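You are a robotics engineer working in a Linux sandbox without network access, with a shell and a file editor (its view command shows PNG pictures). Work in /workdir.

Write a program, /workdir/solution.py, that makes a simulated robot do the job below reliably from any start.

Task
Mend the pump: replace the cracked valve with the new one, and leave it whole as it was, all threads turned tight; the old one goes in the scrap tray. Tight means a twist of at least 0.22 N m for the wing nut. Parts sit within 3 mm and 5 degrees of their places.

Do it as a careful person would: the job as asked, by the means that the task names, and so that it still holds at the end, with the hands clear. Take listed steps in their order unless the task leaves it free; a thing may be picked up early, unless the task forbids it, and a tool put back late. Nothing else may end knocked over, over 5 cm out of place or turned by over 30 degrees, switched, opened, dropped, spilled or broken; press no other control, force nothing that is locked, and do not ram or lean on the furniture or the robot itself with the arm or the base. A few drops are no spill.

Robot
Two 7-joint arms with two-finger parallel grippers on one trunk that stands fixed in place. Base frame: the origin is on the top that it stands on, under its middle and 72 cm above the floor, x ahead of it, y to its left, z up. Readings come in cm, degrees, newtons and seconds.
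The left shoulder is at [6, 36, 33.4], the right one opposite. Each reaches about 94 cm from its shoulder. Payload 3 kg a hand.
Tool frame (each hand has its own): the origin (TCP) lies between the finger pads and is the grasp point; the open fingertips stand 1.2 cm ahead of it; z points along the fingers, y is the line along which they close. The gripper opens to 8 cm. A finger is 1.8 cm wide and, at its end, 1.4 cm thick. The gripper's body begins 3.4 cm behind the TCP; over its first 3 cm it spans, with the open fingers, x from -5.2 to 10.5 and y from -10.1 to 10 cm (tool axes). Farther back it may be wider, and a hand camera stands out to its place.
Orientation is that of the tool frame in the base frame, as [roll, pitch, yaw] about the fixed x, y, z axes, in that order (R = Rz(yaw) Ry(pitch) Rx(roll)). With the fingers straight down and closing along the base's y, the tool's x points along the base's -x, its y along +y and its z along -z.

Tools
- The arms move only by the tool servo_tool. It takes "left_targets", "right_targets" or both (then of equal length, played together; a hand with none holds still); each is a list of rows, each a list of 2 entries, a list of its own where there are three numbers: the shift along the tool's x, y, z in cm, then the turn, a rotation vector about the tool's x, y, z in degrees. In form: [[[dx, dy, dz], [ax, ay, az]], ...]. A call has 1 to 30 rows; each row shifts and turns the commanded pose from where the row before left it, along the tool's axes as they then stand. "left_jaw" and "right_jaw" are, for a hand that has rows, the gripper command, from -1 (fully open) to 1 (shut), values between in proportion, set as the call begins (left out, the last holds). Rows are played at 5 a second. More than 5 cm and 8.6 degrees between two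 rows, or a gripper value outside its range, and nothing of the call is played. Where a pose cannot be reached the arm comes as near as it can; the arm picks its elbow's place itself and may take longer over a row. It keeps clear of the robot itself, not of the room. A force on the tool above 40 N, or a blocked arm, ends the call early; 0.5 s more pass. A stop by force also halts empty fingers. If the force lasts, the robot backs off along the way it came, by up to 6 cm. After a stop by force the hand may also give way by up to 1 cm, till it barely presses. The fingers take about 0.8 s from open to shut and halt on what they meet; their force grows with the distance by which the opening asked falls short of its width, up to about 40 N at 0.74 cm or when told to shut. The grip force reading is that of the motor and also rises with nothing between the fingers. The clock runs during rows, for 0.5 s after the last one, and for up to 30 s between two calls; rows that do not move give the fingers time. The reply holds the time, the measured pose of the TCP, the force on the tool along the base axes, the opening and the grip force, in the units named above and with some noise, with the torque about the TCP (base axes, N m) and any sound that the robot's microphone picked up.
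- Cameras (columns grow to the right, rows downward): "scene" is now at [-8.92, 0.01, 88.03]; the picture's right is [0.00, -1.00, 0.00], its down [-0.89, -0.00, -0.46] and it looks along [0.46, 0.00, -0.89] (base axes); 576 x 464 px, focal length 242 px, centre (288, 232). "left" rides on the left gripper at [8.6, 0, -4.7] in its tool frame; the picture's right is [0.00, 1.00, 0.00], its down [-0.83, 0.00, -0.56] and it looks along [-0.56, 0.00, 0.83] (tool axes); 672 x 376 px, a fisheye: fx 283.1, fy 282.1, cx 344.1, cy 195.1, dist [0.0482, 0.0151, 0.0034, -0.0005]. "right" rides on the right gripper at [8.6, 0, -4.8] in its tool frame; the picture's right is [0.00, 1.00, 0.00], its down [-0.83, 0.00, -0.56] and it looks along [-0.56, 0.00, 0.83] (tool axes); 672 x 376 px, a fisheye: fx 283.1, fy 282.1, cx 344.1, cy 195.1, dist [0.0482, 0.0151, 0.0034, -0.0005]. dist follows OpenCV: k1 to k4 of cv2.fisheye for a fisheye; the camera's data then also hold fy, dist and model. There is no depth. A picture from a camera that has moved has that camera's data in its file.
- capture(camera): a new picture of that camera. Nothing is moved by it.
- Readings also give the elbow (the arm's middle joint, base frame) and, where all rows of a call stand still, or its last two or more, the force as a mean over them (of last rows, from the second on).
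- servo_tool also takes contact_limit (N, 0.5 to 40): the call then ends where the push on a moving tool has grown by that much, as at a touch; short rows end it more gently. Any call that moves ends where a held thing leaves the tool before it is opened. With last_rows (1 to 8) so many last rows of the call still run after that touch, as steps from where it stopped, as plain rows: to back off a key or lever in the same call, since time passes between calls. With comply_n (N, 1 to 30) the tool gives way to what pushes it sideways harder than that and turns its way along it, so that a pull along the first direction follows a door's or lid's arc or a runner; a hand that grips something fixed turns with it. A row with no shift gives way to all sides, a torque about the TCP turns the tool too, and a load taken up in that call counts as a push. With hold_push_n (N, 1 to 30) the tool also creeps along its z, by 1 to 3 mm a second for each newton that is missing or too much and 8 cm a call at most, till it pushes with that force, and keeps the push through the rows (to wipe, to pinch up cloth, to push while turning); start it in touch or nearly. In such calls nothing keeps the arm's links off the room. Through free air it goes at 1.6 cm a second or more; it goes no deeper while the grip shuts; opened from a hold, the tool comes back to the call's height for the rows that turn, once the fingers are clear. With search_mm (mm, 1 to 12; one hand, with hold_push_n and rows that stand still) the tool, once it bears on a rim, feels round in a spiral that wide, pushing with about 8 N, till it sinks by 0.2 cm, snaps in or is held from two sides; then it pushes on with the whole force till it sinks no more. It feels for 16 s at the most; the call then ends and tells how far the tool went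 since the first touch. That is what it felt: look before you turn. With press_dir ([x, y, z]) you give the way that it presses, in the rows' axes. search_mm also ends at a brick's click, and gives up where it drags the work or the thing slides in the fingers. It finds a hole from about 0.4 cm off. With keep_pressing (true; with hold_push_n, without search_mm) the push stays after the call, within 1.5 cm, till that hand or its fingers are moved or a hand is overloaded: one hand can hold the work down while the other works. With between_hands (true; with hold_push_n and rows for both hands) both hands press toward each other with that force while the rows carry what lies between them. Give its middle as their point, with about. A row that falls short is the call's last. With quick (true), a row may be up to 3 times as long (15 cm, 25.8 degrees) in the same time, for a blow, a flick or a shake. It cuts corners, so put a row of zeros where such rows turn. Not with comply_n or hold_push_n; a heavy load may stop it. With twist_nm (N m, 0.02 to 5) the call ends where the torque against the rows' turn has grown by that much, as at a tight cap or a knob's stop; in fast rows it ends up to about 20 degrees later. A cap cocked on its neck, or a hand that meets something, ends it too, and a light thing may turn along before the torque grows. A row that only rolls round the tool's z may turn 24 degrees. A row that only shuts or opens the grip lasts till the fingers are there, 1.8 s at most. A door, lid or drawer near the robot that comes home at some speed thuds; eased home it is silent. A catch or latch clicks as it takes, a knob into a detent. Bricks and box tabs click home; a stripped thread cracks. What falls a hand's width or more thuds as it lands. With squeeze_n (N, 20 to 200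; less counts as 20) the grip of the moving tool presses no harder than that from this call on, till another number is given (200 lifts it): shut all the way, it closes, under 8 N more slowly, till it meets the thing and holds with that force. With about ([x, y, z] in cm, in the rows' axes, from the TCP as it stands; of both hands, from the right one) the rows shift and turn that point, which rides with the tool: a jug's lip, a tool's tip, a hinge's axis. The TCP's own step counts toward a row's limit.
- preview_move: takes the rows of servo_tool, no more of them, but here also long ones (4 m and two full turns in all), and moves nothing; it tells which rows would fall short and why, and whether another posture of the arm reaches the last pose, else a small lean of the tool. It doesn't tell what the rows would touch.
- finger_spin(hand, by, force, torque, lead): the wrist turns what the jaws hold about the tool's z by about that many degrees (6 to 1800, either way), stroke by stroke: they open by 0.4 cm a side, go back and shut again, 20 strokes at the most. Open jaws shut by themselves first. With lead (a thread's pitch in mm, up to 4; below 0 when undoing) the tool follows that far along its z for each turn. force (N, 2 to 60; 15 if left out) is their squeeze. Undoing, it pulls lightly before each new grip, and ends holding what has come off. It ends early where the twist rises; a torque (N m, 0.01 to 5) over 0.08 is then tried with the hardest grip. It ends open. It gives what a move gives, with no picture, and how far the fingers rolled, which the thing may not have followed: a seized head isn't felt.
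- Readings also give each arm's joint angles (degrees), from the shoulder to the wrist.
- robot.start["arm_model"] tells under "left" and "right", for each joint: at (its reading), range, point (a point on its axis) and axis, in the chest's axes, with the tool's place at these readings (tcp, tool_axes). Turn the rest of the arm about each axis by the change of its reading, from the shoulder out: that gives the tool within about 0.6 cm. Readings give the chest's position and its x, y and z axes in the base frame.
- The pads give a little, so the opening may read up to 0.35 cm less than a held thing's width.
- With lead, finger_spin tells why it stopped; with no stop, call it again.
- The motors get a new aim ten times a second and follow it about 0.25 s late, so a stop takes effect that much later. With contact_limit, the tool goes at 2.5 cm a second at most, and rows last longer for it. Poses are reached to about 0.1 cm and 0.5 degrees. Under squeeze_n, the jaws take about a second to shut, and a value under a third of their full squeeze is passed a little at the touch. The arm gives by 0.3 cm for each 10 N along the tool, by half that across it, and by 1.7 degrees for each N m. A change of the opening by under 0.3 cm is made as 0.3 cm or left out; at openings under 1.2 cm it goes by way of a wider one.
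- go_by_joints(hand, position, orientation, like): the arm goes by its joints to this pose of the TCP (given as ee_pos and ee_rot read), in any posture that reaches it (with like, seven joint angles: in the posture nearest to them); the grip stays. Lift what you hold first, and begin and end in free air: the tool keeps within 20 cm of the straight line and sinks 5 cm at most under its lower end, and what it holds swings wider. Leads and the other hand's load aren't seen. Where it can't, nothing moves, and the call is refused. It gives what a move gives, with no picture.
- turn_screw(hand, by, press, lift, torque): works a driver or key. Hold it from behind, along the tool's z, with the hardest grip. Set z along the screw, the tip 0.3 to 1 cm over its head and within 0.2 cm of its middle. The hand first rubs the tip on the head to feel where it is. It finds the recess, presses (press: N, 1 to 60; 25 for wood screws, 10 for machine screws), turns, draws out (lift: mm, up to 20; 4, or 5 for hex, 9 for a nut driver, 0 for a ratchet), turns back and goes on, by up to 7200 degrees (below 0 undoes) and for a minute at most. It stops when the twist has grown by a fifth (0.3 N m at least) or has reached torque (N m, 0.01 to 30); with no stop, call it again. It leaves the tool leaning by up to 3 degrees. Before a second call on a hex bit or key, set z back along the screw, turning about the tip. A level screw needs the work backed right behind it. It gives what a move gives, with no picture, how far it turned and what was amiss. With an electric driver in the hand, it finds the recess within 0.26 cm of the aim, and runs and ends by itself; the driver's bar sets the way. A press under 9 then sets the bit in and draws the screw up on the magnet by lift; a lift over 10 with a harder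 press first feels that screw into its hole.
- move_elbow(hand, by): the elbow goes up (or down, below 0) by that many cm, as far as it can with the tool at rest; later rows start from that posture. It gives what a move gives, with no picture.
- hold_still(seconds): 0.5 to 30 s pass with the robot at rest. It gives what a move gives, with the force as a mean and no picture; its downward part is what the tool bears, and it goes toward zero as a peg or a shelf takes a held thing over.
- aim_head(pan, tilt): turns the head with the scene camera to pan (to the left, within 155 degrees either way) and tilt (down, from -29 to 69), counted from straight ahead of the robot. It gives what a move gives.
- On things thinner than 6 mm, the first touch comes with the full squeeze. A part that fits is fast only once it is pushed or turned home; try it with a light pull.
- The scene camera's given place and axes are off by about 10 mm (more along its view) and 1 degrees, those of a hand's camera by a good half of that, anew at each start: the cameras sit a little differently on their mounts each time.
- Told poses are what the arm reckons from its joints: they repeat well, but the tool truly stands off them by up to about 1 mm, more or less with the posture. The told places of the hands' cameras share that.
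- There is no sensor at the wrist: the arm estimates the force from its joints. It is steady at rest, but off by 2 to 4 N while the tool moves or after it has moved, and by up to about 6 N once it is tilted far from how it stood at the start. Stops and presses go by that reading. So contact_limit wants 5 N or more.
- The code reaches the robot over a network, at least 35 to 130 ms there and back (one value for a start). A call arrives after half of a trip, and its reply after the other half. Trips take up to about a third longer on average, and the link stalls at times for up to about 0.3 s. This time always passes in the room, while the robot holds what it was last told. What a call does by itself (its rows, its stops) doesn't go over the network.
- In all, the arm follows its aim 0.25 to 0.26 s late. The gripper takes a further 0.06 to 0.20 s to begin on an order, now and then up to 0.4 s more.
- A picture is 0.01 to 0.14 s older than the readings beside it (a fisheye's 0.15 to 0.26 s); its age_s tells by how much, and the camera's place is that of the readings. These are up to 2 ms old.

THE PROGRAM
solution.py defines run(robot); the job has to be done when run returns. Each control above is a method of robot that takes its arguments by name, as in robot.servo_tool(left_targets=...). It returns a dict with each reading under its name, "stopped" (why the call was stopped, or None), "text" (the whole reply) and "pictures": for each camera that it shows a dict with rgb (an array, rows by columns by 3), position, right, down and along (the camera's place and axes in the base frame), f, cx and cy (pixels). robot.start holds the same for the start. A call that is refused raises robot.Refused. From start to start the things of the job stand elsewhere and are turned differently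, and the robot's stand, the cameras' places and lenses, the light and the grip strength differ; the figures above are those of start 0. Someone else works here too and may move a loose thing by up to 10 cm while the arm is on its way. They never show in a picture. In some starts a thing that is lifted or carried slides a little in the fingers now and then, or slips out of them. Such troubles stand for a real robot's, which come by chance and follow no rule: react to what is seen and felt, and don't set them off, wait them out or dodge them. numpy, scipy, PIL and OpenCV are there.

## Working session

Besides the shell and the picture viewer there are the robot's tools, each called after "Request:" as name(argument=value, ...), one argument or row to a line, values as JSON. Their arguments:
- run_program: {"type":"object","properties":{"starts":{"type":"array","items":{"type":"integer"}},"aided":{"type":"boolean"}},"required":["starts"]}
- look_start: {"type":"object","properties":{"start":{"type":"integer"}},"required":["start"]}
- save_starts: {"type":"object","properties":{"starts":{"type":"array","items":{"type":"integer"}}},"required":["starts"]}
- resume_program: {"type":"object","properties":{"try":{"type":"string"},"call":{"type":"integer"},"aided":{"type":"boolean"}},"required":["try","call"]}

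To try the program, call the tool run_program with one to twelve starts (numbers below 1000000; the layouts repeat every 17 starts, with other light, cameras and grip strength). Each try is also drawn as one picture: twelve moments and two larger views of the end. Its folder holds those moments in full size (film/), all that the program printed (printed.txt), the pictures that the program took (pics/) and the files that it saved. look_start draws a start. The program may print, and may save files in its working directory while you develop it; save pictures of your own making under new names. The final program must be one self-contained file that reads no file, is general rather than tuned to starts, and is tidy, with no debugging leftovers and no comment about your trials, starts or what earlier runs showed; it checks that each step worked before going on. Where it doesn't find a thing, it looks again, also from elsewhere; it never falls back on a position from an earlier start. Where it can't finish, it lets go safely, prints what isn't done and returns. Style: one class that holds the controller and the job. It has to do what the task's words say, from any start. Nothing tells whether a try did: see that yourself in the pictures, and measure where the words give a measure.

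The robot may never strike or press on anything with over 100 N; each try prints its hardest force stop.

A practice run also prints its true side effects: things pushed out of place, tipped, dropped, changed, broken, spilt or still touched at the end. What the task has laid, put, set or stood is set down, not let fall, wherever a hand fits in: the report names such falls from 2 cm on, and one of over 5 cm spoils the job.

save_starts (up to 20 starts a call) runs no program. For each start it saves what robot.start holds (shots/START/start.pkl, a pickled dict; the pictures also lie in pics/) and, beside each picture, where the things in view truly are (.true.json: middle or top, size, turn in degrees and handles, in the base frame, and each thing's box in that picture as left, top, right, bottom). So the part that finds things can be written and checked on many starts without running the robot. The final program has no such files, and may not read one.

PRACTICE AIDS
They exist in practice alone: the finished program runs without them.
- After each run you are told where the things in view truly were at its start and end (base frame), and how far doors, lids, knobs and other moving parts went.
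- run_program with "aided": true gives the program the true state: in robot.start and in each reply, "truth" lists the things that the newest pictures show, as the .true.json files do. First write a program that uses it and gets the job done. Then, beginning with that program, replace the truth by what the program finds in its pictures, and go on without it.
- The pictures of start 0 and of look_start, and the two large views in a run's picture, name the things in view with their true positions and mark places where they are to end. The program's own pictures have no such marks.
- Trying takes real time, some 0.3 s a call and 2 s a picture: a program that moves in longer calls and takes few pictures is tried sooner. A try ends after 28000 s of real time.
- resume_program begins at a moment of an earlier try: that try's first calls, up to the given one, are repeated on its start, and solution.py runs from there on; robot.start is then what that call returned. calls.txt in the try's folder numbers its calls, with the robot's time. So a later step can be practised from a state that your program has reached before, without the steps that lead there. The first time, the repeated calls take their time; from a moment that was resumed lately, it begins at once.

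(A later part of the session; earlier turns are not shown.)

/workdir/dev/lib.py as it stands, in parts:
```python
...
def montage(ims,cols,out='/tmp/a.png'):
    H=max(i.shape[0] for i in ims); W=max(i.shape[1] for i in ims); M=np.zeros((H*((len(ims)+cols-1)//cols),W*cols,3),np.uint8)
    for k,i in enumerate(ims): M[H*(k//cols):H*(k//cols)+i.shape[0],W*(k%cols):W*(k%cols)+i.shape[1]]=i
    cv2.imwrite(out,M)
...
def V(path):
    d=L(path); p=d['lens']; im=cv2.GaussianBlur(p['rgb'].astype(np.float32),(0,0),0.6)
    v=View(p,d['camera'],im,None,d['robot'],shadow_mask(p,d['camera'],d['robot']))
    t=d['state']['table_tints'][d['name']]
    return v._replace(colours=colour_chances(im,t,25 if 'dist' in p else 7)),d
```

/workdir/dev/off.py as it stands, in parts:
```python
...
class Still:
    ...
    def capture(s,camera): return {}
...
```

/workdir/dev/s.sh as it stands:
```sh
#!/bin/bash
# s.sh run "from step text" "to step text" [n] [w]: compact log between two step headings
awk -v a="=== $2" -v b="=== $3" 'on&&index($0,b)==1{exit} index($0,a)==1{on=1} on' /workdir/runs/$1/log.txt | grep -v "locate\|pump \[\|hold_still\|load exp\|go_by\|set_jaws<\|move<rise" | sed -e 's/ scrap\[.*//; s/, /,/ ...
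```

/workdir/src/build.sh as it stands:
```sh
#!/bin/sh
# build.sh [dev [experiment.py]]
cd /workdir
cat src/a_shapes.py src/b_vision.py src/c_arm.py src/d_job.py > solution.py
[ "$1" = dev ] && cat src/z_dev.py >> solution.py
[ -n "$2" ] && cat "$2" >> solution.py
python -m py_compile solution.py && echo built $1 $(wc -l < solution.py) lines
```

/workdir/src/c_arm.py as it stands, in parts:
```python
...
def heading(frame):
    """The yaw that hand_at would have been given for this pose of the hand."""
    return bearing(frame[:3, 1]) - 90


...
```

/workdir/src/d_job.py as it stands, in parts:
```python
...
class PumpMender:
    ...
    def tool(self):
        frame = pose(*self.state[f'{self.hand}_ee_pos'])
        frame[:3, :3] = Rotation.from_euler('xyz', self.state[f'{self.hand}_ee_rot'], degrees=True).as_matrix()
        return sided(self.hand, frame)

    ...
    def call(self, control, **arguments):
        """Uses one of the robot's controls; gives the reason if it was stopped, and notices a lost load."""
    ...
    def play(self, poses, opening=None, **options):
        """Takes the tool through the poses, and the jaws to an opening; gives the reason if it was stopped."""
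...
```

```bash
cd /workdir; export OMP_NUM_THREADS=1; cat > /tmp/t.py <<'E'
exec(open('/workdir/dev/lib.py').read())
ims=[cv2.resize(V(f'/workdir/runs/025_start146/view_{n}.pkl')[0].lens['rgb'][:,:,::-1],None,fx=.65,fy=.65) for n in (159,175,180,189,197,206)]
montage(ims,3)
E
python /tmp/t.py; ls runs/025_start146/film; sed -n '160,206p' runs/025_start146/calls.txt | grep -v "capture\|hold_still\|preview" | cut -c1-60 | tr '\n' ';' | cut -c1-900
```

```text
00_0s.png
01_31s.png
02_68s.png
03_108s.png
04_161s.png
05_230s.png
06_359s.png
07_498s.png
08_659s.png
09_780s.png
10_925s.png
11_1067s.png
161 257.2 s servo_tool;165 261.3 s servo_tool;166 263.1 s servo_tool;167 264.4 s servo_tool;168 265.6 s servo_tool;169 267.9 s servo_tool;171 271.9 s servo_tool;172 272.8 s servo_tool;173 274.3 s go_by_joints;177 281.6 s servo_tool;181 284.3 s servo_tool;182 286.1 s servo_tool;183 287.4 s servo_tool;184 288.4 s servo_tool;186 295.2 s servo_tool;192 302.0 s servo_tool;193 303.6 s servo_tool;194 304.9 s servo_tool;195 306.1 s servo_tool;202 319.4 s servo_tool;203 321.5 s servo_tool;
```

View /tmp/a.png

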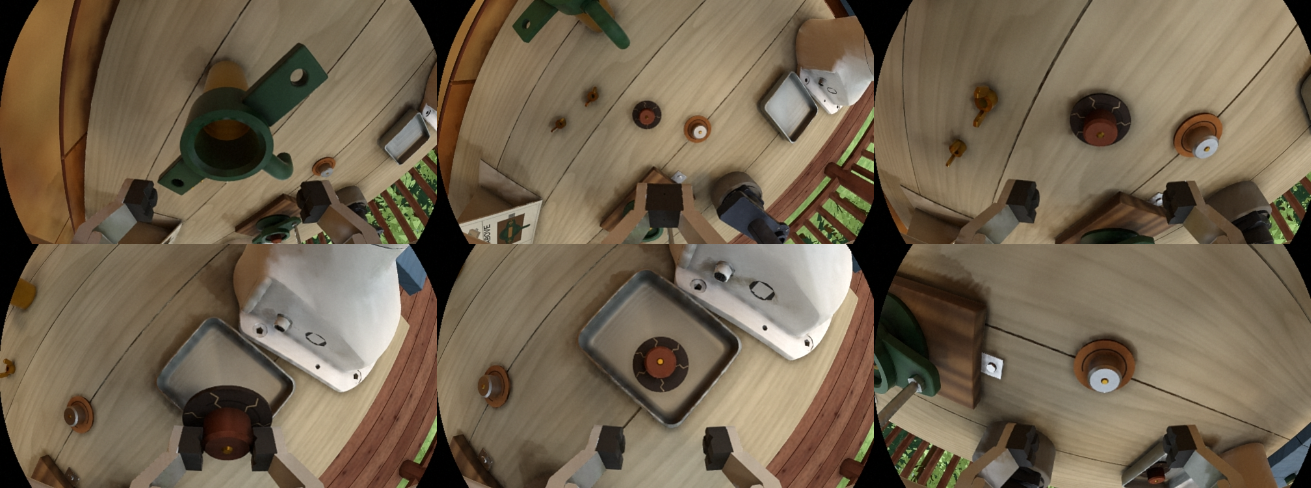

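```bash
cd /workdir; grep -A9 "=== put in the new valve (snap_197" runs/025_start146/log.txt | cut -c1-250; cp solution.py /tmp/keep.py; cat > solution.py <<'E'
def run(robot):
    for cam in ('scene','right'):
        r = robot.capture(camera=cam)
        print([(t['name'], t.get('centre'), t['yaw'], t.get('tilt')) for t in r.get('truth', []) if 'barrel' in t['name']])
E
```

```text
=== put in the new valve (snap_197) t=307.2 cpu=35
#198 preview right hand would fall short: row 3, 4, 5, 6, 7, 8, 9, 10, 11, 12, 13, 14 (row 3: the arm would meet the robot's body; short by 2.9 cm and 1.0 degrees; another posture of the arm reaches the last pose)
#199 preview right hand would fall short: row 3, 4, 5, 6, 7, 8, 9, 10, 11, 12, 13, 14 (row 3: the arm would meet the robot's body; short by 2.9 cm and 1.0 degrees; another posture of the arm reaches the last pose)
#200 preview right hand would fall short: row 3, 4, 5, 6, 7, 8, 9, 10, 11, 12, 13 (row 3: the arm would meet the robot's body; short by 2.9 cm and 1.0 degrees; another posture of the arm reaches the last pose)
#202 319.4 approach<approach<pick 30 {'right_jaw': -0.75} p[18.47, -4.14, 25.73] r[177.7, -0.3, 10.7] F[-0.2, -1.1, 0.6] Tz0.07 w7.02 g0.2 q[  65  -30    4  160    1   52 -122]  
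#203 321.5 approach<approach<pick 7 {'right_jaw': -0.75} p[16.1, -4.71, 8.31] r[179.8, 0.2, 23.8] F[-0.4, -1.2, 0.3] Tz-0.01 w7.02 g0.1 q[  68    0    4  168    0   12 -132]  
      reach [16.11 -4.69  2.35] yaw 204 lean [0. 0.] room 2.6 of 1267 cpu 2.9
   view_206 right new[16.0,-5.0,1.1]/63/0 barrel[40.4,-7.2,7.3]/0/180 plunger[42.0,-30.0,8.1]/-100/0 nut[36.0,10.0,1.2]/80/0 nut[33.9,2.0,1.2]/100/0 cra[2.6,-19.8,1.5]/-76/0 scrap[4.0,-21.0,0.4]/0/0 tray[4.0,-21.0,1.1]/0/0
      locate ? span (2, 2, 0) -> [15.96 -5.09  0.67  0.    0.01 10.35] score 0.46 share 0.92 cpu 0.0
      sight new valve [15.99 -5.1   0.  ] yaw -116 tilt 0 
```

Request:
resume_program(
  try="runs/025_start146",
  call=201,
  aided=true,
)

```text
start 146: the program ran to its end; ended at 312 s after 2 calls; force stops 0; side effects: none; picture: runs/026_start146/film.png
truly, at the start (base frame, cm): new valve middle [16.0, -5.0, 1.1], turned 63.0 degrees; pump barrel middle [8.9, 15.0, 12.6], turned -90.0 degrees; pump plunger middle [12.0, 15.0, 17.9], turned -90.0 degrees; wing nut middle [12.0, 21.4, 20.1], turned -90.0 degrees; wing nut middle [12.0, 8.6, 20.1], turned -90.0 degrees; scrap top [4.0, -21.0, 0.4], turned 0.0 degrees; leaflet middle [36.2, 51.4, 13.3], turned -78.0 degrees
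truly, at the end (base frame, cm): new valve middle [16.0, -5.0, 1.1], turned 63.0 degrees; pump barrel middle [38.5, -8.6, 7.3], turned -100.0 degrees; pump plunger middle [42.0, -30.0, 8.1], turned -100.0 degrees; wing nut middle [36.0, 10.0, 1.2], turned 80.0 degrees; wing nut middle [33.9, 2.0, 1.2], turned 100.0 degrees; cracked valve middle [2.6, -19.8, 1.5], turned -76.0 degrees; scrap top [4.0, -21.0, 0.4], turned 0.0 degrees; scrap tray middle [4.0, -21.0, 1.1], turned 0.0 degrees
[('pump barrel', [38.5, -8.6, 7.3], -100.0, 0)]
[('pump barrel', [38.5, -8.6, 7.3], -100.0, 0)]
```

```bash
cd /workdir; cat > dev/exp_b.py <<'E'
class Dev(Dev):
    def travel(s, poses, **o):
        if len(poses) < 20: return super().travel(poses, **o)
        for k in range(0, len(poses), 3):
            s.play(poses[k:k + 3], **o); r = s.robot.capture(camera='scene'); s.call('capture', camera='right')
            print(k, s.tool[:3, 3].round(), round(heading(s.tool)), [(t['centre'], t['yaw'], t.get('tilt')) for t in r['truth'] + s.state['truth'] if 'barrel' in t['name']][:1], s.state['right_contact_force'])
        raise SystemExit
    def run(s):
        try: super().run()
        except SystemExit: pass
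E
src/build.sh dev dev/exp_b.py; echo /workdir/runs/025_start146/snap_197.pkl > dev/resume.txt
```

```text
built dev 1598 lines
```

Request:
resume_program(
  try="runs/025_start146",
  call=201,
  aided=true,
)

```text
start 146: the program ran to its end; ended at 335 s after 43 calls; force stops 0; side effects: none; picture: runs/027_start146/film.png
truly, at the start (base frame, cm): new valve middle [16.0, -5.0, 1.1], turned 63.0 degrees; pump barrel middle [8.9, 15.0, 12.6], turned -90.0 degrees; pump plunger middle [12.0, 15.0, 17.9], turned -90.0 degrees; wing nut middle [12.0, 21.4, 20.1], turned -90.0 degrees; wing nut middle [12.0, 8.6, 20.1], turned -90.0 degrees; scrap top [4.0, -21.0, 0.4], turned 0.0 degrees; leaflet middle [36.2, 51.4, 13.3], turned -78.0 degrees
truly, at the end (base frame, cm): new valve middle [16.0, -5.0, 1.1], turned 63.0 degrees; pump barrel middle [40.4, -7.2, 7.3], turned 0.0 degrees; wing nut middle [36.0, 10.0, 1.2], turned 80.0 degrees; wing nut middle [33.9, 2.0, 1.2], turned 100.0 degrees; cracked valve middle [2.6, -19.8, 1.5], turned -76.0 degrees; scrap top [4.0, -21.0, 0.4], turned 0.0 degrees; scrap tray middle [4.0, -21.0, 1.1], turned 0.0 degrees
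0 [  2. -18.  12.] -230 [([38.5, -8.6, 7.3], -100.0, 0)] [-1.9, -0.5, -1.0]
3 [  5. -17.  19.] -231 [([38.5, -8.6, 7.3], -100.0, 0)] [-1.3, 0.0, -1.6]
6 [ 16. -14.  19.] -232 [([38.5, -8.6, 7.3], -100.0, 0)] [-2.7, 0.0, 0.1]
9 [ 25. -10.  19.] -233 [([38.5, -8.6, 7.3], -100.0, 0)] [-1.8, -1.3, -0.3]
12 [30. -7. 19.] -235 [([41.1, -7.1, 7.5], -13.0, 177)] [-1.4, -0.5, 1.2]
15 [31. -4. 19.] -235 [([40.4, -7.2, 7.3], 0.0, 180)] [-0.8, -1.2, 0.4]
18 [30. -4. 26.] -229 [([40.4, -7.2, 7.3], 0.0, 180)] [0.7, -0.4, -0.1]
21 [26. -4. 26.] -209 [([40.4, -7.2, 7.3], 0.0, 180)] [0.2, -0.2, -0.1]
24 [22. -4. 26.] -189 [([40.4, -7.2, 7.3], 0.0, 180)] [-0.7, -1.0, 0.5]
27 [18. -4. 26.] -169 [([40.4, -7.2, 7.3], 0.0, 180)] [0.4, -0.7, 1.4]
30 [16. -5. 22.] -156 [([40.4, -7.2, 7.3], 0.0, 180)] [-0.6, -1.2, 1.1]
33 [16. -5. 12.] -156 [([40.4, -7.2, 7.3], 0.0, 180)] [0.1, -0.5, 0.2]
36 [16. -5.  8.] -156 [([40.4, -7.2, 7.3], 0.0, 180)] [-0.5, -1.0, 0.7]
```

```bash
cd /workdir; for r in 145 148 152 155; do grep -B1 -A6 "plunger slipped" runs/025_start$r/log.txt | grep "left the tool\|view_" | sed -e 's/ r\[.*w\([0-9.]*\) g.*STOP//; s/(right hand).*//; s/approach<approach<//' | awk -v r=$r '/view_/{for(i=3;i<=NF;i++) if(index($i,"plunger")==1) print "   ->",$1,$i; next} {print r,$0}' | cut -c1-110; done; export OMP_NUM_THREADS=1; K=plu dev/s.sh 025_start155 "take out the plunger (snap_3" XX 30 120 | grep "view_\|reach"| tr '\n' ' ' | cut -c1-900
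```

```text
145 #483 748.4 insert 21  p[38.45, -8.1, 26.15] stopped in row 10 
   -> view_487 plunger[52.4,-17.4,2.8]/-65/85
148 #30 44.8 reach 22  p[41.29, -7.27, 26.75] stopped in row 13 
   -> view_33 plunger[29.0,-0.9,2.8]/-113/85
148 #65 96.7 reach 23  p[42.3, -37.82, 5.54] stopped in row 1 
   -> view_69 plunger[43.6,-32.2,2.8]/166/85
148 #109 171.6 reach 16  p[42.07, -27.15, 11.32] stopped in row 4 
   -> view_112 plunger[43.2,-26.3,2.8]/21/85
152 #32 47.8 reach 21  p[42.19, -30.01, 19.18] stopped in row 21 
   -> view_37 plunger[42.4,-27.2,8.1]/-99/0
155 #30 43.1 reach 21  p[42.25, -20.44, 22.52] stopped in row 17 
   -> view_34 plunger[58.5,-13.9,3.1]/-78/163
 view_34 plunger[58.5,-13.9,3.1]/-78/163  reach [ 41.2 -28.26 22. ] yaw 82 lean [0. 0.] room 4.0 of 9  view_39 plunger[58.5,-13.9,3.1]/-78/163  reach NONE of 9 best room -0.3  reach [ 35.97 -15.44 22. ] yaw 322 lean [0. 0.] room 4.0 of 9  view_46 plunger[58.5,-13.9,3.1]/-78/163  reach [ 29.88 -14.39 32. ] yaw 170 lean [-0. -0.] room 4.0 of 9  view_53 plunger[58.5,-13.9,3.1]/-78/163  reach [28. 2.07 32. ] yaw 120 lean [-0. -0.] room 4.0 of 9  view_58 plunger[58.5,-13.9,3.1]/-78/163  reach [ 30. -12. 32.] yaw 0 lean [0. 0.] room 4.0 of 9  view_65 plunger[58.5,-13.9,3.1]/-78/163  reach [ 26.93 -25.27 32. ] yaw 285 lean [ 0. -0.] room 4.0 of 9  view_70 plunger[58.5,-13.9,3.1]/-78/163  reach [31.86 9.87 32. ] yaw 50 lean [-0. 0.] room 4.0 of 9 
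```

```bash
cd /workdir; wc -l src/*.py; cat src/build.sh; cat src/d_job.py
```

```text
  167 src/a_shapes.py
  223 src/b_vision.py
  150 src/c_arm.py
  949 src/d_job.py
   99 src/z_dev.py
 1588 total
#!/bin/sh
# build.sh [dev [experiment.py]]
cd /workdir
cat src/a_shapes.py src/b_vision.py src/c_arm.py src/d_job.py > solution.py
[ "$1" = dev ] && cat src/z_dev.py >> solution.py
[ -n "$2" ] && cat "$2" >> solution.py
python -m py_compile solution.py && echo built $1 $(wc -l < solution.py) lines

# -------------------------------------------------------------------------------------------- job

# seat: its pose in the pump; entry, clear: how far above that it first touches, and is free to travel;
# height, yaws, pitches: where and how the hand takes it; opening, width: of the jaws before and on it;
# aside: where the arm would like to put it meanwhile
Part = namedtuple('Part', 'seat entry clear height yaws pitches opening width aside')
VALVE = Part(pose(z=5.0), 0.85, 17.0, 2.35, range(0, 360, 6), (0,), 3.8, 2.5, (28, -5))
NUT = Part(None, 0.75, 4.0, 1.5, (0, 180, 15, 165, 195, 345), (0, -10, -20), 3.2, 1.6, (34, 2))
PARTS = {
    'plunger': Part(pose(z=9.9), 10.0, 12.5, 14.9, (0, 180), (0, -12, 12), 4.5, 1.75, (42, -30)),
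    'near nut': NUT._replace(seat=pose(-ROD_X, 0, 19.62)),
    'far nut': NUT._replace(seat=pose(ROD_X, 0, 19.62)),
    'barrel': Part(pose(z=5.4), 2.35, 17.0, 12.9, (42, 138, 222, 318), (0,), 8.0, 6.1, (41, -9)),
    'old valve': VALVE,
    'new valve': VALVE,
}
# rests: the tilts, and the spins about its own axis, with which a fallen part can lie;
# waists: up to each tilt, the points at which it can be taken in a makeshift grip; opening: of the jaws over the table
Loose = namedtuple('Loose', 'rests waists opening')
LOOSE = {
    'plunger': Loose([(85, spin) for spin in (0, 30, -30, 60, -60)], {15: [], 180: [(0, 0, 7.0), (0, 0, 0.75)]}, 6.0),
    'nut': Loose([(90, 0), (90, 14), (90, -14), (114, 0), (180, 0)],
                 {15: [(0, 0, 1.1)], 150: [(0, 0, 1.7)], 180: [(0, 0, 0.8)]}, 5.5),
    'barrel': Loose([(70, 129), (70, -129), (87, 15), (87, -15), (180, 0)],
                    {15: [], 78: [(0, 0, 12.9), (0, 0, 3.5)], 150: [(0, 5.3, 12.2), (0, 0, 3.5)], 180: [(0, 0, 1.2)]}, 8.0),
    'valve': Loose([(131, 0), (180, 0)], {15: [], 180: [(0, 0, 0.2)]}, 7.0),
}
NUTS = ('near nut', 'far nut')
BIG = ('plunger', 'barrel', 'board', 'foot', 'leaflet')
MODELS.update({name: MODELS['nut'] for name in NUTS})
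YOKE_TOP, NUT_TURNS = 18.9, 6.03
FLOORS = {'board': ((9.46, 5.46), 1.74), 'tray': ((5.6, 4.6), 0.4)}  # half sizes and heights
# how far a fit may shift and turn a thing from where it is expected
ON_TABLE, LYING = (1, 1, 0.01, 0.1, 0.1, 5), (1, 1, 0.1, 4, 4, 5)
IN_SEAT, IN_HAND = (0.1, 0.1, 0.05, 0.3, 0.3, 3), (0.02, 0.05, 0.2, 1.5, 1.5, 2)
LEAST_SCORE, LEAST_SHARE, LEAST_ROOM = 0.2, 0.45, -0.3
FEET = ((6, -36), (-2, -36), (6, 36), (-2, 36))
TRIES = 5


def kind(name):
    return name.split()[-1]


@lru_cache
def grips_for(name, pitches=None, rolls=(0,)):
    """The poses of the tool in a part's frame from which it can be taken, and what each one's lean costs."""
    part = PARTS[name]
    ways = [(yaw, pitch, roll) for pitch in pitches or part.pitches for roll in rolls for yaw in part.yaws]
    return [hand_at((0, 0, part.height), *way) for way in ways], [0.06 * np.hypot(*way[1:]) for way in ways]


class PumpMender:
    """Moves the robot, keeps track of where things are, and does the job step by step."""

    def __init__(self, robot):
        self.robot = robot
        self.state = dict(robot.start)
        self.hand, self.other_hand = 'right', 'left'
        self.limits = np.array(robot.start['arm_model']['right']['range'])
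        self.mounts = {'scene': np.eye(4), 'right': np.eye(4)}  # how each camera sits off its told place
        self.table_tints = {}
        self.skins = {name: np.concatenate([skin(part.corners, 0.7) for part in model])
                      for name, model in MODELS.items()}
        self.skins['tray'] = self.skins['tray'][(np.abs(self.skins['tray'][:, :2]) > (5.5, 4.5)).any(1)]
        self.places = {}  # the pose of each thing that is known to rest somewhere
        self.released = {}  # where each part left the fingers, till it has been seen again
        self.upset = set()  # the parts that may have fallen over
        self.slipped = set()  # the parts that fell and have not been taken again
        self.fitted = ['board', 'foot', 'old valve', 'barrel', *NUTS, 'plunger']
        self.seat_grips = {'nut': grips_for('far nut')[0][:2]}  # the grips with which parts go into the pump
        self.held = None
        self.grip = None  # the tool's pose in the frame of what it holds
        self.held_width = 0.0
        self.bare = None  # spots on the table with nothing near them
        self.wall = np.inf  # how far ahead the table ends
        self.trail = [self.tool]  # the way by which the hand came

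    # ------------------------------------------------------------------------------------- moving

    @property
    def tool(self):
        frame = pose(*self.state[f'{self.hand}_ee_pos'])
        frame[:3, :3] = Rotation.from_euler('xyz', self.state[f'{self.hand}_ee_rot'], degrees=True).as_matrix()
        return sided(self.hand, frame)

    @property
    def joints(self):
        return np.array(self.state[f'{self.hand}_joint angles'], float)

    @property
    def other_joints(self):
        return np.array(self.state[f'{self.other_hand}_joint angles'], float)

    @property
    def width(self):
        return self.state[f'{self.hand}_grip_width']

    def call(self, control, **arguments):
        """Uses one of the robot's controls; gives the reason if it was stopped, and notices a lost load."""
        reply = getattr(self.robot, control)(**arguments)
        self.state.update(reply)
        stopped = reply.get('stopped')
        if self.held and (self.width < self.held_width / 2 or 'left the tool' in str(stopped)):
            self.upset.add(self.held)
            self.slipped.add(self.held)
            raise RuntimeError(f'the {self.release()} slipped out of the fingers')
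        return stopped

    def release(self):
        """Notes that the held part is no longer held; gives its name."""
        name, self.held = self.held, None
        self.released[name] = self.tool @ inv(self.grip)
        return name

    def rows(self, poses):
        return [twist(sided(self.hand, inv(before) @ after)).reshape(2, 3).tolist()
                for before, after in zip([self.tool, *poses], poses)]

    def play(self, poses, opening=None, **options):
        """Takes the tool through the poses, and the jaws to an opening; gives the reason if it was stopped."""
        rows, stopped = self.rows(poses), None
        if opening is not None:
            options[f'{self.hand}_jaw'] = 1 - min(opening, 8.0) / 4
        while rows and not stopped:
            stopped = self.call('servo_tool', **{f'{self.hand}_targets': rows[:30]}, **options)
            rows = rows[30:]
        return stopped

    def move(self, target, step=4.0, **options):
        """A straight move that has to arrive."""
        self.travel(straight(self.tool, target, step), **options)

    def travel(self, poses, **options):
        stopped = self.play(poses, **options)
        distance, angle = apart(self.tool, poses[-1])
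        if stopped or distance > 1.0 or angle > 4.0:
            raise RuntimeError(f'the hand did not get where it should ({stopped or "out of reach"})')

    def settle(self, target, within=0.15):
        """Comes to a pose in free air, till the fingertips or the foot of their load are so near their place."""
        foot = inv(self.grip) if self.held else np.eye(4)
        for _ in range(8):
            miss = (self.tool @ foot - target @ foot)[:3, 3]
            if np.linalg.norm(miss * (1, 1, 0.3)) < within and apart(self.tool, target)[1] < 4 * within + 0.4:
                return
            self.move(target, 2.0)

    def rise(self, height):
        self.move(up(self.tool, height), 2.0)

    def set_jaws(self, opening):
        if abs(opening - self.width) > 0.2:
            self.play([self.tool], opening)

    def go_by_joints(self, hand, frame, joints):
        frame = sided(hand, frame)
        angles = Rotation.from_matrix(frame[:3, :3]).as_euler('xyz', degrees=True)
        if self.call('go_by_joints', hand=hand, position=frame[:3, 3].tolist(), orientation=angles.tolist(),
                     like=[float(angle) for angle in joints]):
            raise RuntimeError(f'the {hand} arm was stopped')

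    def raise_elbow(self):
        """Brings the elbow back over the line from shoulder to wrist, bit by bit, with the tool at rest."""
        tool = self.tool[None]
        goal = follow(np.array([rough_posture(self.tool)]), tool, self.limits, 25)[0][0]
        goal[6] = self.joints[6] + wrap(goal[6] - self.joints[6])
        for steps_left in range(round(np.abs(goal - self.joints).max() / 15), 0, -1):
            joints, there = follow(self.joints[None] + (goal - self.joints) / steps_left, tool, self.limits, 8)
            if not there[0] or self.room(joints, self.width, ())[0] < 0.5:
                return
            with suppress(self.robot.Refused):
                self.go_by_joints(self.hand, tool[0], joints[0])

    def park_left_arm(self):
        """Draws the left arm in, raises it and turns its slim side to the pump."""
        turn = -bearing(self.seat('far nut')[:3, 3] - LEFT_SHOULDER) - 10
        for joints in ((0, -50, 0, 140, 0, 90, 0), (turn, -35, 0, 55, 0, 60, 0)):
            self.go_by_joints('left', link_frames(joints)[8], joints)

    def change_hands(self):
        """Draws the working arm aside and lets the other one take over. The left arm is the mirror image of
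        the right one, so while it works, all poses are kept mirrored."""
        if self.tool[2, 3] < 70:
            spots = [[hand_at((36, -26, z), yaw)] for z in (42, 48) for yaw in range(0, 360, 45)]
            self.reach(spots, [0] * len(spots), self.width)
        self.hand, self.other_hand = self.other_hand, self.hand
        for poses in (self.places, self.released):
            poses.update({name: sided('left', frame) @ pose(rz=180) for name, frame in poses.items()})
        self.bare = self.bare * (1, -1, 1)
        self.trail = [self.tool]
        if self.hand == 'right':
            self.park_left_arm()

    # ----------------------------------------------------------------------------------- planning

    def surface(self, without=()):
        return cKDTree(np.concatenate([apply(frame, self.skins[name]) for name, frame in self.places.items()
                                       if name not in without] + [np.full((1, 3), 1e3)]))

    def room(self, joints, opening, touching):
        """The room that each posture has to spare; an elbow that swings far out counts as a lack of it.
        The fingers and their load may touch the things so named."""
        def to_points(tree, centres, radii):
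            return (tree.query(centres, distance_upper_bound=11)[0] - radii).min(-1)

        def to_balls(mine, centres, radii):
            own = balls[:, mine]
            squares = ((own ** 2).sum(-1)[..., None] + (centres ** 2).sum(-1)[..., None, :]
                       - 2 * own @ np.swapaxes(centres, -1, -2))
            return (np.sqrt(squares.clip(0)) - BALL_RADIUS[mine, None] - radii).min((1, 2))

        frames = link_frames(joints)
        balls = ball_centres(frames)
        outer, inner = BALL_LINK >= 3, BALL_LINK <= 2
        tips = np.array([(0, side * (opening / 2 + y), z) for side in (-1, 1) for y, z in ((0.7, 0.3), (1.3, -1.7))])
        load = apply(frames[:, 8], apply(inv(self.grip), self.skins[self.held][::12]) if self.held else tips)
        other = ball_centres(MIRROR @ link_frames(self.other_joints))
        return np.min([to_points(self.surface(), balls[:, outer], BALL_RADIUS[outer] + 0.4),
                       to_points(self.surface(touching), apply(frames[:, 8], tips), 1.1),
                       to_points(self.surface(touching), load, 0.8),
                       to_points(MAST_SURFACE, load, 0.8),
                       load[..., 2].min(1) + (4 if 'table' in touching else -1),
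                       to_points(MAST_SURFACE, balls[:, outer], BALL_RADIUS[outer] - 0.3),
                       (balls[:, outer, 2] - BALL_RADIUS[outer]).min(1),
                       self.wall - np.c_[balls[..., 0] + BALL_RADIUS, load[..., 0]].max(1),
                       (75 - np.abs(joints[:, 2])) / 10,
                       to_balls(outer, other, BALL_RADIUS + 1.8),
                       to_balls(BALL_LINK >= 5, balls[:, inner], BALL_RADIUS[inner] + 1.8)], 0).clip(max=4)

    def rehearse(self, joints, routes, opening, touching=(), first_rounds=4):
        """The room at each pose of each route, from these postures on; below 0 where it is out of reach."""
        postures, reached = [], []
        for index in range(max(map(len, routes))):
            targets = np.array([route[min(index, len(route) - 1)] for route in routes])
            joints, there = follow(joints, targets, self.limits, 4 if index else first_rounds)
            postures.append(joints)
            reached.append(there)
        postures, reached = np.stack(postures, 1), np.stack(reached, 1)
        rooms = np.full(reached.shape, -9.0)
        whole = np.flatnonzero(reached.all(1))
        for some in np.array_split(whole, whole.size * reached.shape[1] // 400 + 1) if whole.size else ():
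            rooms[some] = self.room(postures[some].reshape(-1, 7), opening, touching).reshape(len(some), -1)
        return rooms

    def in_reach(self, poses):
        """Asks the robot whether it can play these poses."""
        some = poses[::-(len(poses) // 30 + 1)][::-1]
        return 'fall short' not in self.robot.preview_move(**{f'{self.hand}_targets': self.rows(some)})['text']

    def way_to(self, target, room_there):
        """The roomiest short way to a pose, a low one with a load, or None; it may be as narrow as its ends are.
        If there is none from here, the hand first goes part of the way back by which it came."""
        least = min(0.1, room_there, self.room(self.joints[None], self.width, ())[0]) - 0.1
        back = straight(self.tool, self.trail[-1]) + self.trail[:len(self.trail) // 3:-1]
        for lead in ([self.tool], back):
            turn = wrap(heading(target) - heading(lead[-1]))
            ends = lead[-1][2, 3], target[2, 3]
            ways = [lead + swing_over(lead[-1], target, turn, height, bulge)
                    for turn in (turn, turn - np.copysign(360, turn)) if abs(turn) < 330
                    for height in (min(ends), *np.arange(max(ends), 52, 7)) for bulge in (0, 10, 20)]
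            rooms = self.rehearse(np.tile(self.joints, (len(ways), 1)), ways, self.width)
            costs = [((4 - room[:len(way)]) ** 2).sum() + len(way) + 4 * bool(self.held) * np.mean(way, 0)[2, 3]
                     for room, way in zip(rooms, ways)]
            for index in [index for index in np.argsort(costs) if rooms[index].min() >= least][:4]:
< truncated lines 281-685 >
... part on bare table, away from the rest, and turned so that it can well be taken again."""
        name, spots = self.held, self.bare
        stances = list(islice(self.stances(name, self.grip), 5 if tilt_of(self.grip) < 165 else 1))
        costs = 0.1 * np.linalg.norm(spots[:, :2] - PARTS[name].aside, axis=1)
        costs += 2 * ((31 if name in BIG else 36) - np.linalg.norm(spots - SHOULDER, axis=1)).clip(0)
        costs += 2 * (spots[:, 0] + 12 - self.wall).clip(0)
        for other, place in self.places.items():
            wanted = 8 if other in NUTS and tilt_of(stances[0]) < 60 else 14
            wanted = 21 if name == 'plunger' or other in BIG and kind(name) != 'valve' else wanted
            costs = costs + (wanted - np.linalg.norm(spots[:, :2] - place[:2, 3], axis=1)).clip(0)
        best = np.argsort(costs)[:200:12]
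        targets, totals = [], []
        for stance, yaw in product(stances, range(0, 360, 20)):
            turned = [pose(*spots[index], rz=yaw) @ stance for index in best]
            swing = abs(wrap(heading(turned[0] @ self.grip) - heading(self.tool)))
            if tilt_of(stance) > 60:  # a leaning hand reaches best from the side, and it did not as the part lay
                trouble = 8 * abs(turned[0][:3, 2] @ unit(spots[best[0]] - SHOULDER)) + 6 * (swing < 40)
            else:
                again = [[pose(*spots[index], rz=yaw) @ self.seat_grips[kind(name)][0]] for index in best]
                cramped = (1.5 - self.rooms_along(again, self.width, ['table'])).clip(0, 3)
                trouble = 5 * cramped + wrist_strain(again[0][0]) + 0.005 * swing
            targets += turned
            totals += list(costs[best] + 0.3 * tilt_of(stance) + trouble)
        self.set_down(targets[self.reach(self.routes_down(targets, 4.0), totals, self.width, ['table'])])

    def scrap(self):
        """Lays the held valve in the tray, leaning the hand where the arm is cramped."""
        ways = list(product(((0, 0), (2, 1), (2, -1), (-2, 1), (-2, -1)), range(0, 360, 10),
                            (0, 15, 30, 38, 45, 50, -15, -30)))
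        costs = [0.06 * abs(pitch) + 0.2 * np.hypot(*spot) for spot, _, pitch in ways]
        for _ in range(TRIES):
            tray = self.places['tray']
            targets = [self.resting(self.held, hand_at((0, 0, 0), yaw, pitch) @ inv(self.grip),
                                    apply(tray, (*spot, FLOORS['tray'][1]))) for spot, yaw, pitch in ways]
            index = self.reach(self.routes_down(targets, 8.0), costs, self.width + 1.3, ['table'])
            self.find('tray', tray)
            if level_gap(tray, self.places['tray']) < 1.5 and close(self.tool, targets[index] @ self.grip, 9, 5):
                self.set_down(pose(*(self.places['tray'] - tray)[:3, 3] / 2) @ targets[index])
                return
        raise RuntimeError('the tray is never where it was seen')

    def pull_out(self, name):
        """Takes a part by its grip and draws it straight up out of the pump."""
        part = PARTS[name]
        grips, costs = grips_for(name)
        routes = [descent(self.places[name] @ grip, part.clear) for grip in grips]
        index = self.reach(routes, costs, part.opening, self.fitted)
        roomy = (self.rooms_along(routes, part.opening, self.fitted) > 0.6) & np.equal(costs, 0)
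        self.seat_grips.setdefault(kind(name), [grips[index], *compress(grips, roomy)])
        if name in NUTS:
            self.check_nut(name)
        else:
            self.sight_pump(self.look())
        self.hold(name, self.take(name, self.places[name] @ grips[index]))
        self.fitted.remove(name)
        top = up(self.tool, part.clear)
        if self.play(straight(self.tool, up(self.tool, part.entry + 0.3), 0.4), contact_limit=8 if name in NUTS else 25):
            self.let_go(4.0)
        else:
            self.move(top, 2.0)

    def insert(self):
        """Puts the held part into the pump; with a grip that does not allow that, puts it aside to take it anew."""
        name, part = self.held, PARTS[self.held]
        ways = list(product(range(0, 360, 5), (72, 48))) if name in NUTS else [(0, 0)]
        seats = [self.seat(name) @ pose(rz=yaw) for yaw, _ in ways]
        routes = [descent(seat @ self.grip, part.clear) + stroke(seat, self.grip, turn, 24)[1:]
                  for seat, (_, turn) in zip(seats, ways)]
        costs = [0.003 * abs(wrap(heading(route[0]) - heading(self.tool))) - 0.1 * turn
                 for route, (_, turn) in zip(routes, ways)]
        proper = (name not in self.upset and abs(self.held_width - part.width) < 0.5 and tilt_of(self.grip) > 163
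                  and any(close(self.grip, grip, 1.0, 17) for grip in grips_for(name)[0]))
        index = self.approach(routes, costs, part.opening, self.fitted) if proper else None
        if index is None or not self.lower(seats[index]):
            self.put_aside()

    def lower(self, seat):
        """Lowers the held part, by sight and by touch, into the seat that it is over; says whether it went in."""
        part, in_pump = PARTS[self.held], inv(self.places['foot']) @ seat

        def goal(height=0.0):
            return up(self.places['foot'] @ in_pump @ self.grip, height)

        def height_left():
            view = self.look()
            self.sight_load(view)
            self.sight_pump(view)
            return self.tool[2, 3] - goal()[2, 3]

        legs = [(part.entry + 0.5, -0.1, 0.25)] if part.entry < 5 else [(part.entry + 0.5, 1.0, 0.5), (0.5, -0.1, 0.25)]
        self.settle(goal(height_left()))
        for _ in range(3):
            self.move(goal(part.entry + 1.0), 2.0)
            for top, bottom, step in legs:
                height_left()
                self.settle(goal(top), 0.05)
                if self.play(straight(self.tool, goal(bottom), step), contact_limit=7):
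                    break
            if self.tool[2, 3] - goal()[2, 3] > 0.25:
                self.play([self.tool], hold_push_n=8, search_mm=3, press_dir=(-self.tool[2, :3]).tolist())
            if height_left() < 0.3:
                self.let_go(part.clear)
                return True
            self.rise(goal(part.entry + 1.0)[2, 3] - self.tool[2, 3])
        self.move(goal(part.clear), 2.0)
        return False

    # --------------------------------------------------------------------------------------- nuts

    def check_nut(self, name):
        """Measures a nut from where the hand is; gives its pose."""
        if not self.sight_seat(name, self.look()):
            raise RuntimeError(f'cannot see the {name}')
        return self.places[name]

    def dip(self, name):
        """Lowers the shut fingertips between a nut's wings. Gives the hand's pose that would put them on its axis,
        and the point of their orbit at which they are."""
        axis = pose(*self.seat(name)[:2, 3], 21.0)
        ways = list(product(range(0, 360, 5), (0, -10, -20)))
        leans = [np.radians(pitch) for _, pitch in ways]
        hands = [hand_at((0, 0, 0), bearing(self.places['foot'][:3, 0]) + yaw, pitch)
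                 @ pose(z=(0.7 + 0.9 * np.sin(lean)) / np.cos(lean) - 1.2) for (yaw, pitch), lean in zip(ways, leans)]
        routes = [[up(axis @ hand, 4), *orbit(axis @ hand, np.arange(0.125, 1, 0.25))] for hand in hands]
        costs = [0.08 * abs(pitch) + (wrap(yaw, 90) / 20) ** 2 + 0.002 * abs(wrap(heading(hand) - heading(self.tool)))
                 for (yaw, pitch), hand in zip(ways, hands)]
        hand = hands[self.reach(routes, costs, NUT.opening, self.fitted)]
        nut = self.check_nut(name)
        hand = pose(*nut[:2, 3], 21.0) @ hand
        start = wrap(bearing(nut[:3, 0]) + 90 - heading(hand), 180) / 360
        spot = orbit(hand, [start])[0]
        self.set_jaws(0)
        self.settle(up(spot, self.tool[2, 3] - spot[2, 3]))
        self.move(spot, 1.0, contact_limit=10)
        return hand, start

    def crank(self, hand, start, end, rows_per_turn, **options):
        """Takes the fingertips round the hub, so that they push a wing ahead of them."""
        return self.play(orbit(hand, np.linspace(start, end, int(abs(end - start) * rows_per_turn) + 2)[1:]), **options)

    def leave_nut(self, name):
        """Eases off the nut, rises and looks at it; gives its height."""
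        push = np.array(self.state['right_contact_force']) * (1, 1, 0)
        self.play([pose(*0.03 * push) @ self.tool] + straight(self.tool, up(self.tool, 4.0), 2.0))
        self.set_jaws(NUT.opening)
        return self.check_nut(name)[2, 3]

    def unscrew(self, name):
        """Turns a nut off its thread, and leaves its wings in line with the hand."""
        hand, start = self.dip(name)
        end = round(start + NUT_TURNS + 1.1) - 0.12
        stopped = self.crank(hand, start, start + 0.35, 40) or self.crank(hand, start + 0.35, end, 15)
        if self.leave_nut(name) < YOKE_TOP + 0.35 or stopped:
            raise RuntimeError(f'the {name} does not come loose')

    def run_down(self, name, turns, force=10):
        """Turns a nut on by so many turns, or till it resists with that force; says whether it did resist."""
        hand, start = self.dip(name)
        stopped = self.crank(hand, start, start - turns - 0.15, 20 if force < 20 else 60, contact_limit=force)
        if self.leave_nut(name) > YOKE_TOP + 0.35:
            raise RuntimeError(f'the {name} is not down on the yoke')
        return bool(stopped)

    def tighten(self, name, torque):
        """Grips a nut by its hub and turns it on, stroke by stroke, till it resists with this torque.
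        Where the hand has no room to turn, the fingertips push the wing instead."""
        ways = list(product((0, 180, -20, 160), (0, -10), (96, 72, 48, 24)))
        grips = [hand_at((0, 0, NUT.height), yaw, pitch) for yaw, pitch, _ in ways]
        costs = [0.05 * abs(pitch) - 0.04 * (turn - wrap(yaw, 180)) + 0.05 * abs(wrap(yaw, 180)) for yaw, pitch, turn in ways]
        for _ in range(TRIES):
            nut = self.places[name]
            routes = [[up(nut @ grip, 4), *stroke(nut, grip, turn, 24)] for grip, (*_, turn) in zip(grips, ways)]
            index = self.approach(routes, costs, NUT.opening, self.fitted)
            if index is None:
                if self.run_down(name, 0.5, force=28):
                    return
                continue
            if not close(self.check_nut(name), nut, 1.0, 8):
                continue
            self.take(name, self.places[name] @ grips[index])
            for _ in range(ways[index][2] // 6):
                stopped = self.play([nudged(self.tool, np.array([0, 0, 0, 0, 0, -6]))] * 3)
                tight = self.state['right_ft_torque'][2] > torque
                if tight or stopped:
                    break
            self.set_jaws(NUT.opening)
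            self.rise(4.0)
            if self.check_nut(name)[2, 3] < YOKE_TOP + 0.35 and tight:
                return
        raise RuntimeError(f'the {name} does not get tight')

    # -------------------------------------------------------------------------------------- steps

    def stands_aside(self, name):
        return name not in self.upset | self.slipped and level_gap(self.places[name], self.places['foot']) > 18

    def lies_in_tray(self, name):
        middle = apply(inv(self.places['tray']) @ self.places[name], self.skins[name].mean(0))
        return name not in self.slipped and (np.abs(middle[:2]) < (4.2, 3.2)).all()

    def sits_in_pump(self, name):
        return name in self.fitted and (name in NUTS or close(self.places[name], self.seat(name), 0.4, 5))

    def bring(self, name, arrived, deliver):
        """Fetches a part, from the pump or from the table, and delivers it, till it is seen to have arrived."""
        for _ in range(TRIES):
            if self.held and (self.held != name or self.hand == 'left'):
                self.put_aside()
            if self.hand == 'left':
                self.change_hands()
            for part in list(self.released):
                self.trace(part)
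            if name in self.places and arrived(name):
                return
            if name in self.fitted:
                if name in NUTS and name not in self.slipped:
                    self.unscrew(name)
                self.pull_out(name)
            elif not self.held:
                self.pick(name)
            if self.held == name and self.hand == 'right':
                deliver()
        raise RuntimeError(f'the {name} does not stay where it is put')

    def steps(self):
        def take_out(name):
            return f'take out the {name}', partial(self.bring, name, self.stands_aside, self.put_aside)

        def put_in(name):
            return f'put in the {name}', partial(self.bring, name, self.sits_in_pump, self.insert)

        def tighten(name, torque):
            return f'tighten the {name}', partial(self.tighten, name, torque)

        return [('find the things', self.survey),
                take_out('plunger'), take_out('near nut'), take_out('far nut'), take_out('barrel'),
                ('scrap the old valve', partial(self.bring, 'old valve', self.lies_in_tray, self.scrap)),
                put_in('new valve'), put_in('barrel'),
                put_in('far nut'), ('run the far nut down', partial(self.run_down, 'far nut', NUT_TURNS)),
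                put_in('near nut'), ('run the near nut down', partial(self.run_down, 'near nut', NUT_TURNS + 2)),
                tighten('near nut', 0.4), tighten('far nut', 0.55), tighten('near nut', 0.55),
                put_in('plunger'), ('clear the hand', partial(self.rise, 8.0))]

    def back_off(self):
        """After a trouble: opens fingers that carry nothing, and goes back up to where the hand came from."""
        if not self.held and self.width > 0.5 and self.state[f'{self.hand}_finger_force'] > 10:
            self.set_jaws(self.width + 1.5)
        self.play(straight(self.tool, up(self.tool, max(self.trail[-1][2, 3] - self.tool[2, 3], 0)), 2.0))
        self.raise_elbow()

    def attempt(self, what, step):
        """Tries a step several times; says whether it worked."""
        for again in range(TRIES):
            try:
                if again:
                    self.back_off()
                step()
                return True
            except (RuntimeError, self.robot.Refused) as trouble:
                print(f'Trying to {what}: {trouble}')
        return False

    def give_up(self):
        """Sets down what the hand holds and draws the hand away."""
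        self.back_off()
        if self.held:
            self.put_aside()

    def run(self):
        steps = self.steps()
        while steps and self.attempt(*steps[0]):
            steps.pop(0)
        if steps:
            self.attempt('let go', self.give_up)
        print('Not done: ' + ', '.join(what for what, _ in steps) if steps else 'The pump is mended.')


def run(robot):
    PumpMender(robot).run()
```

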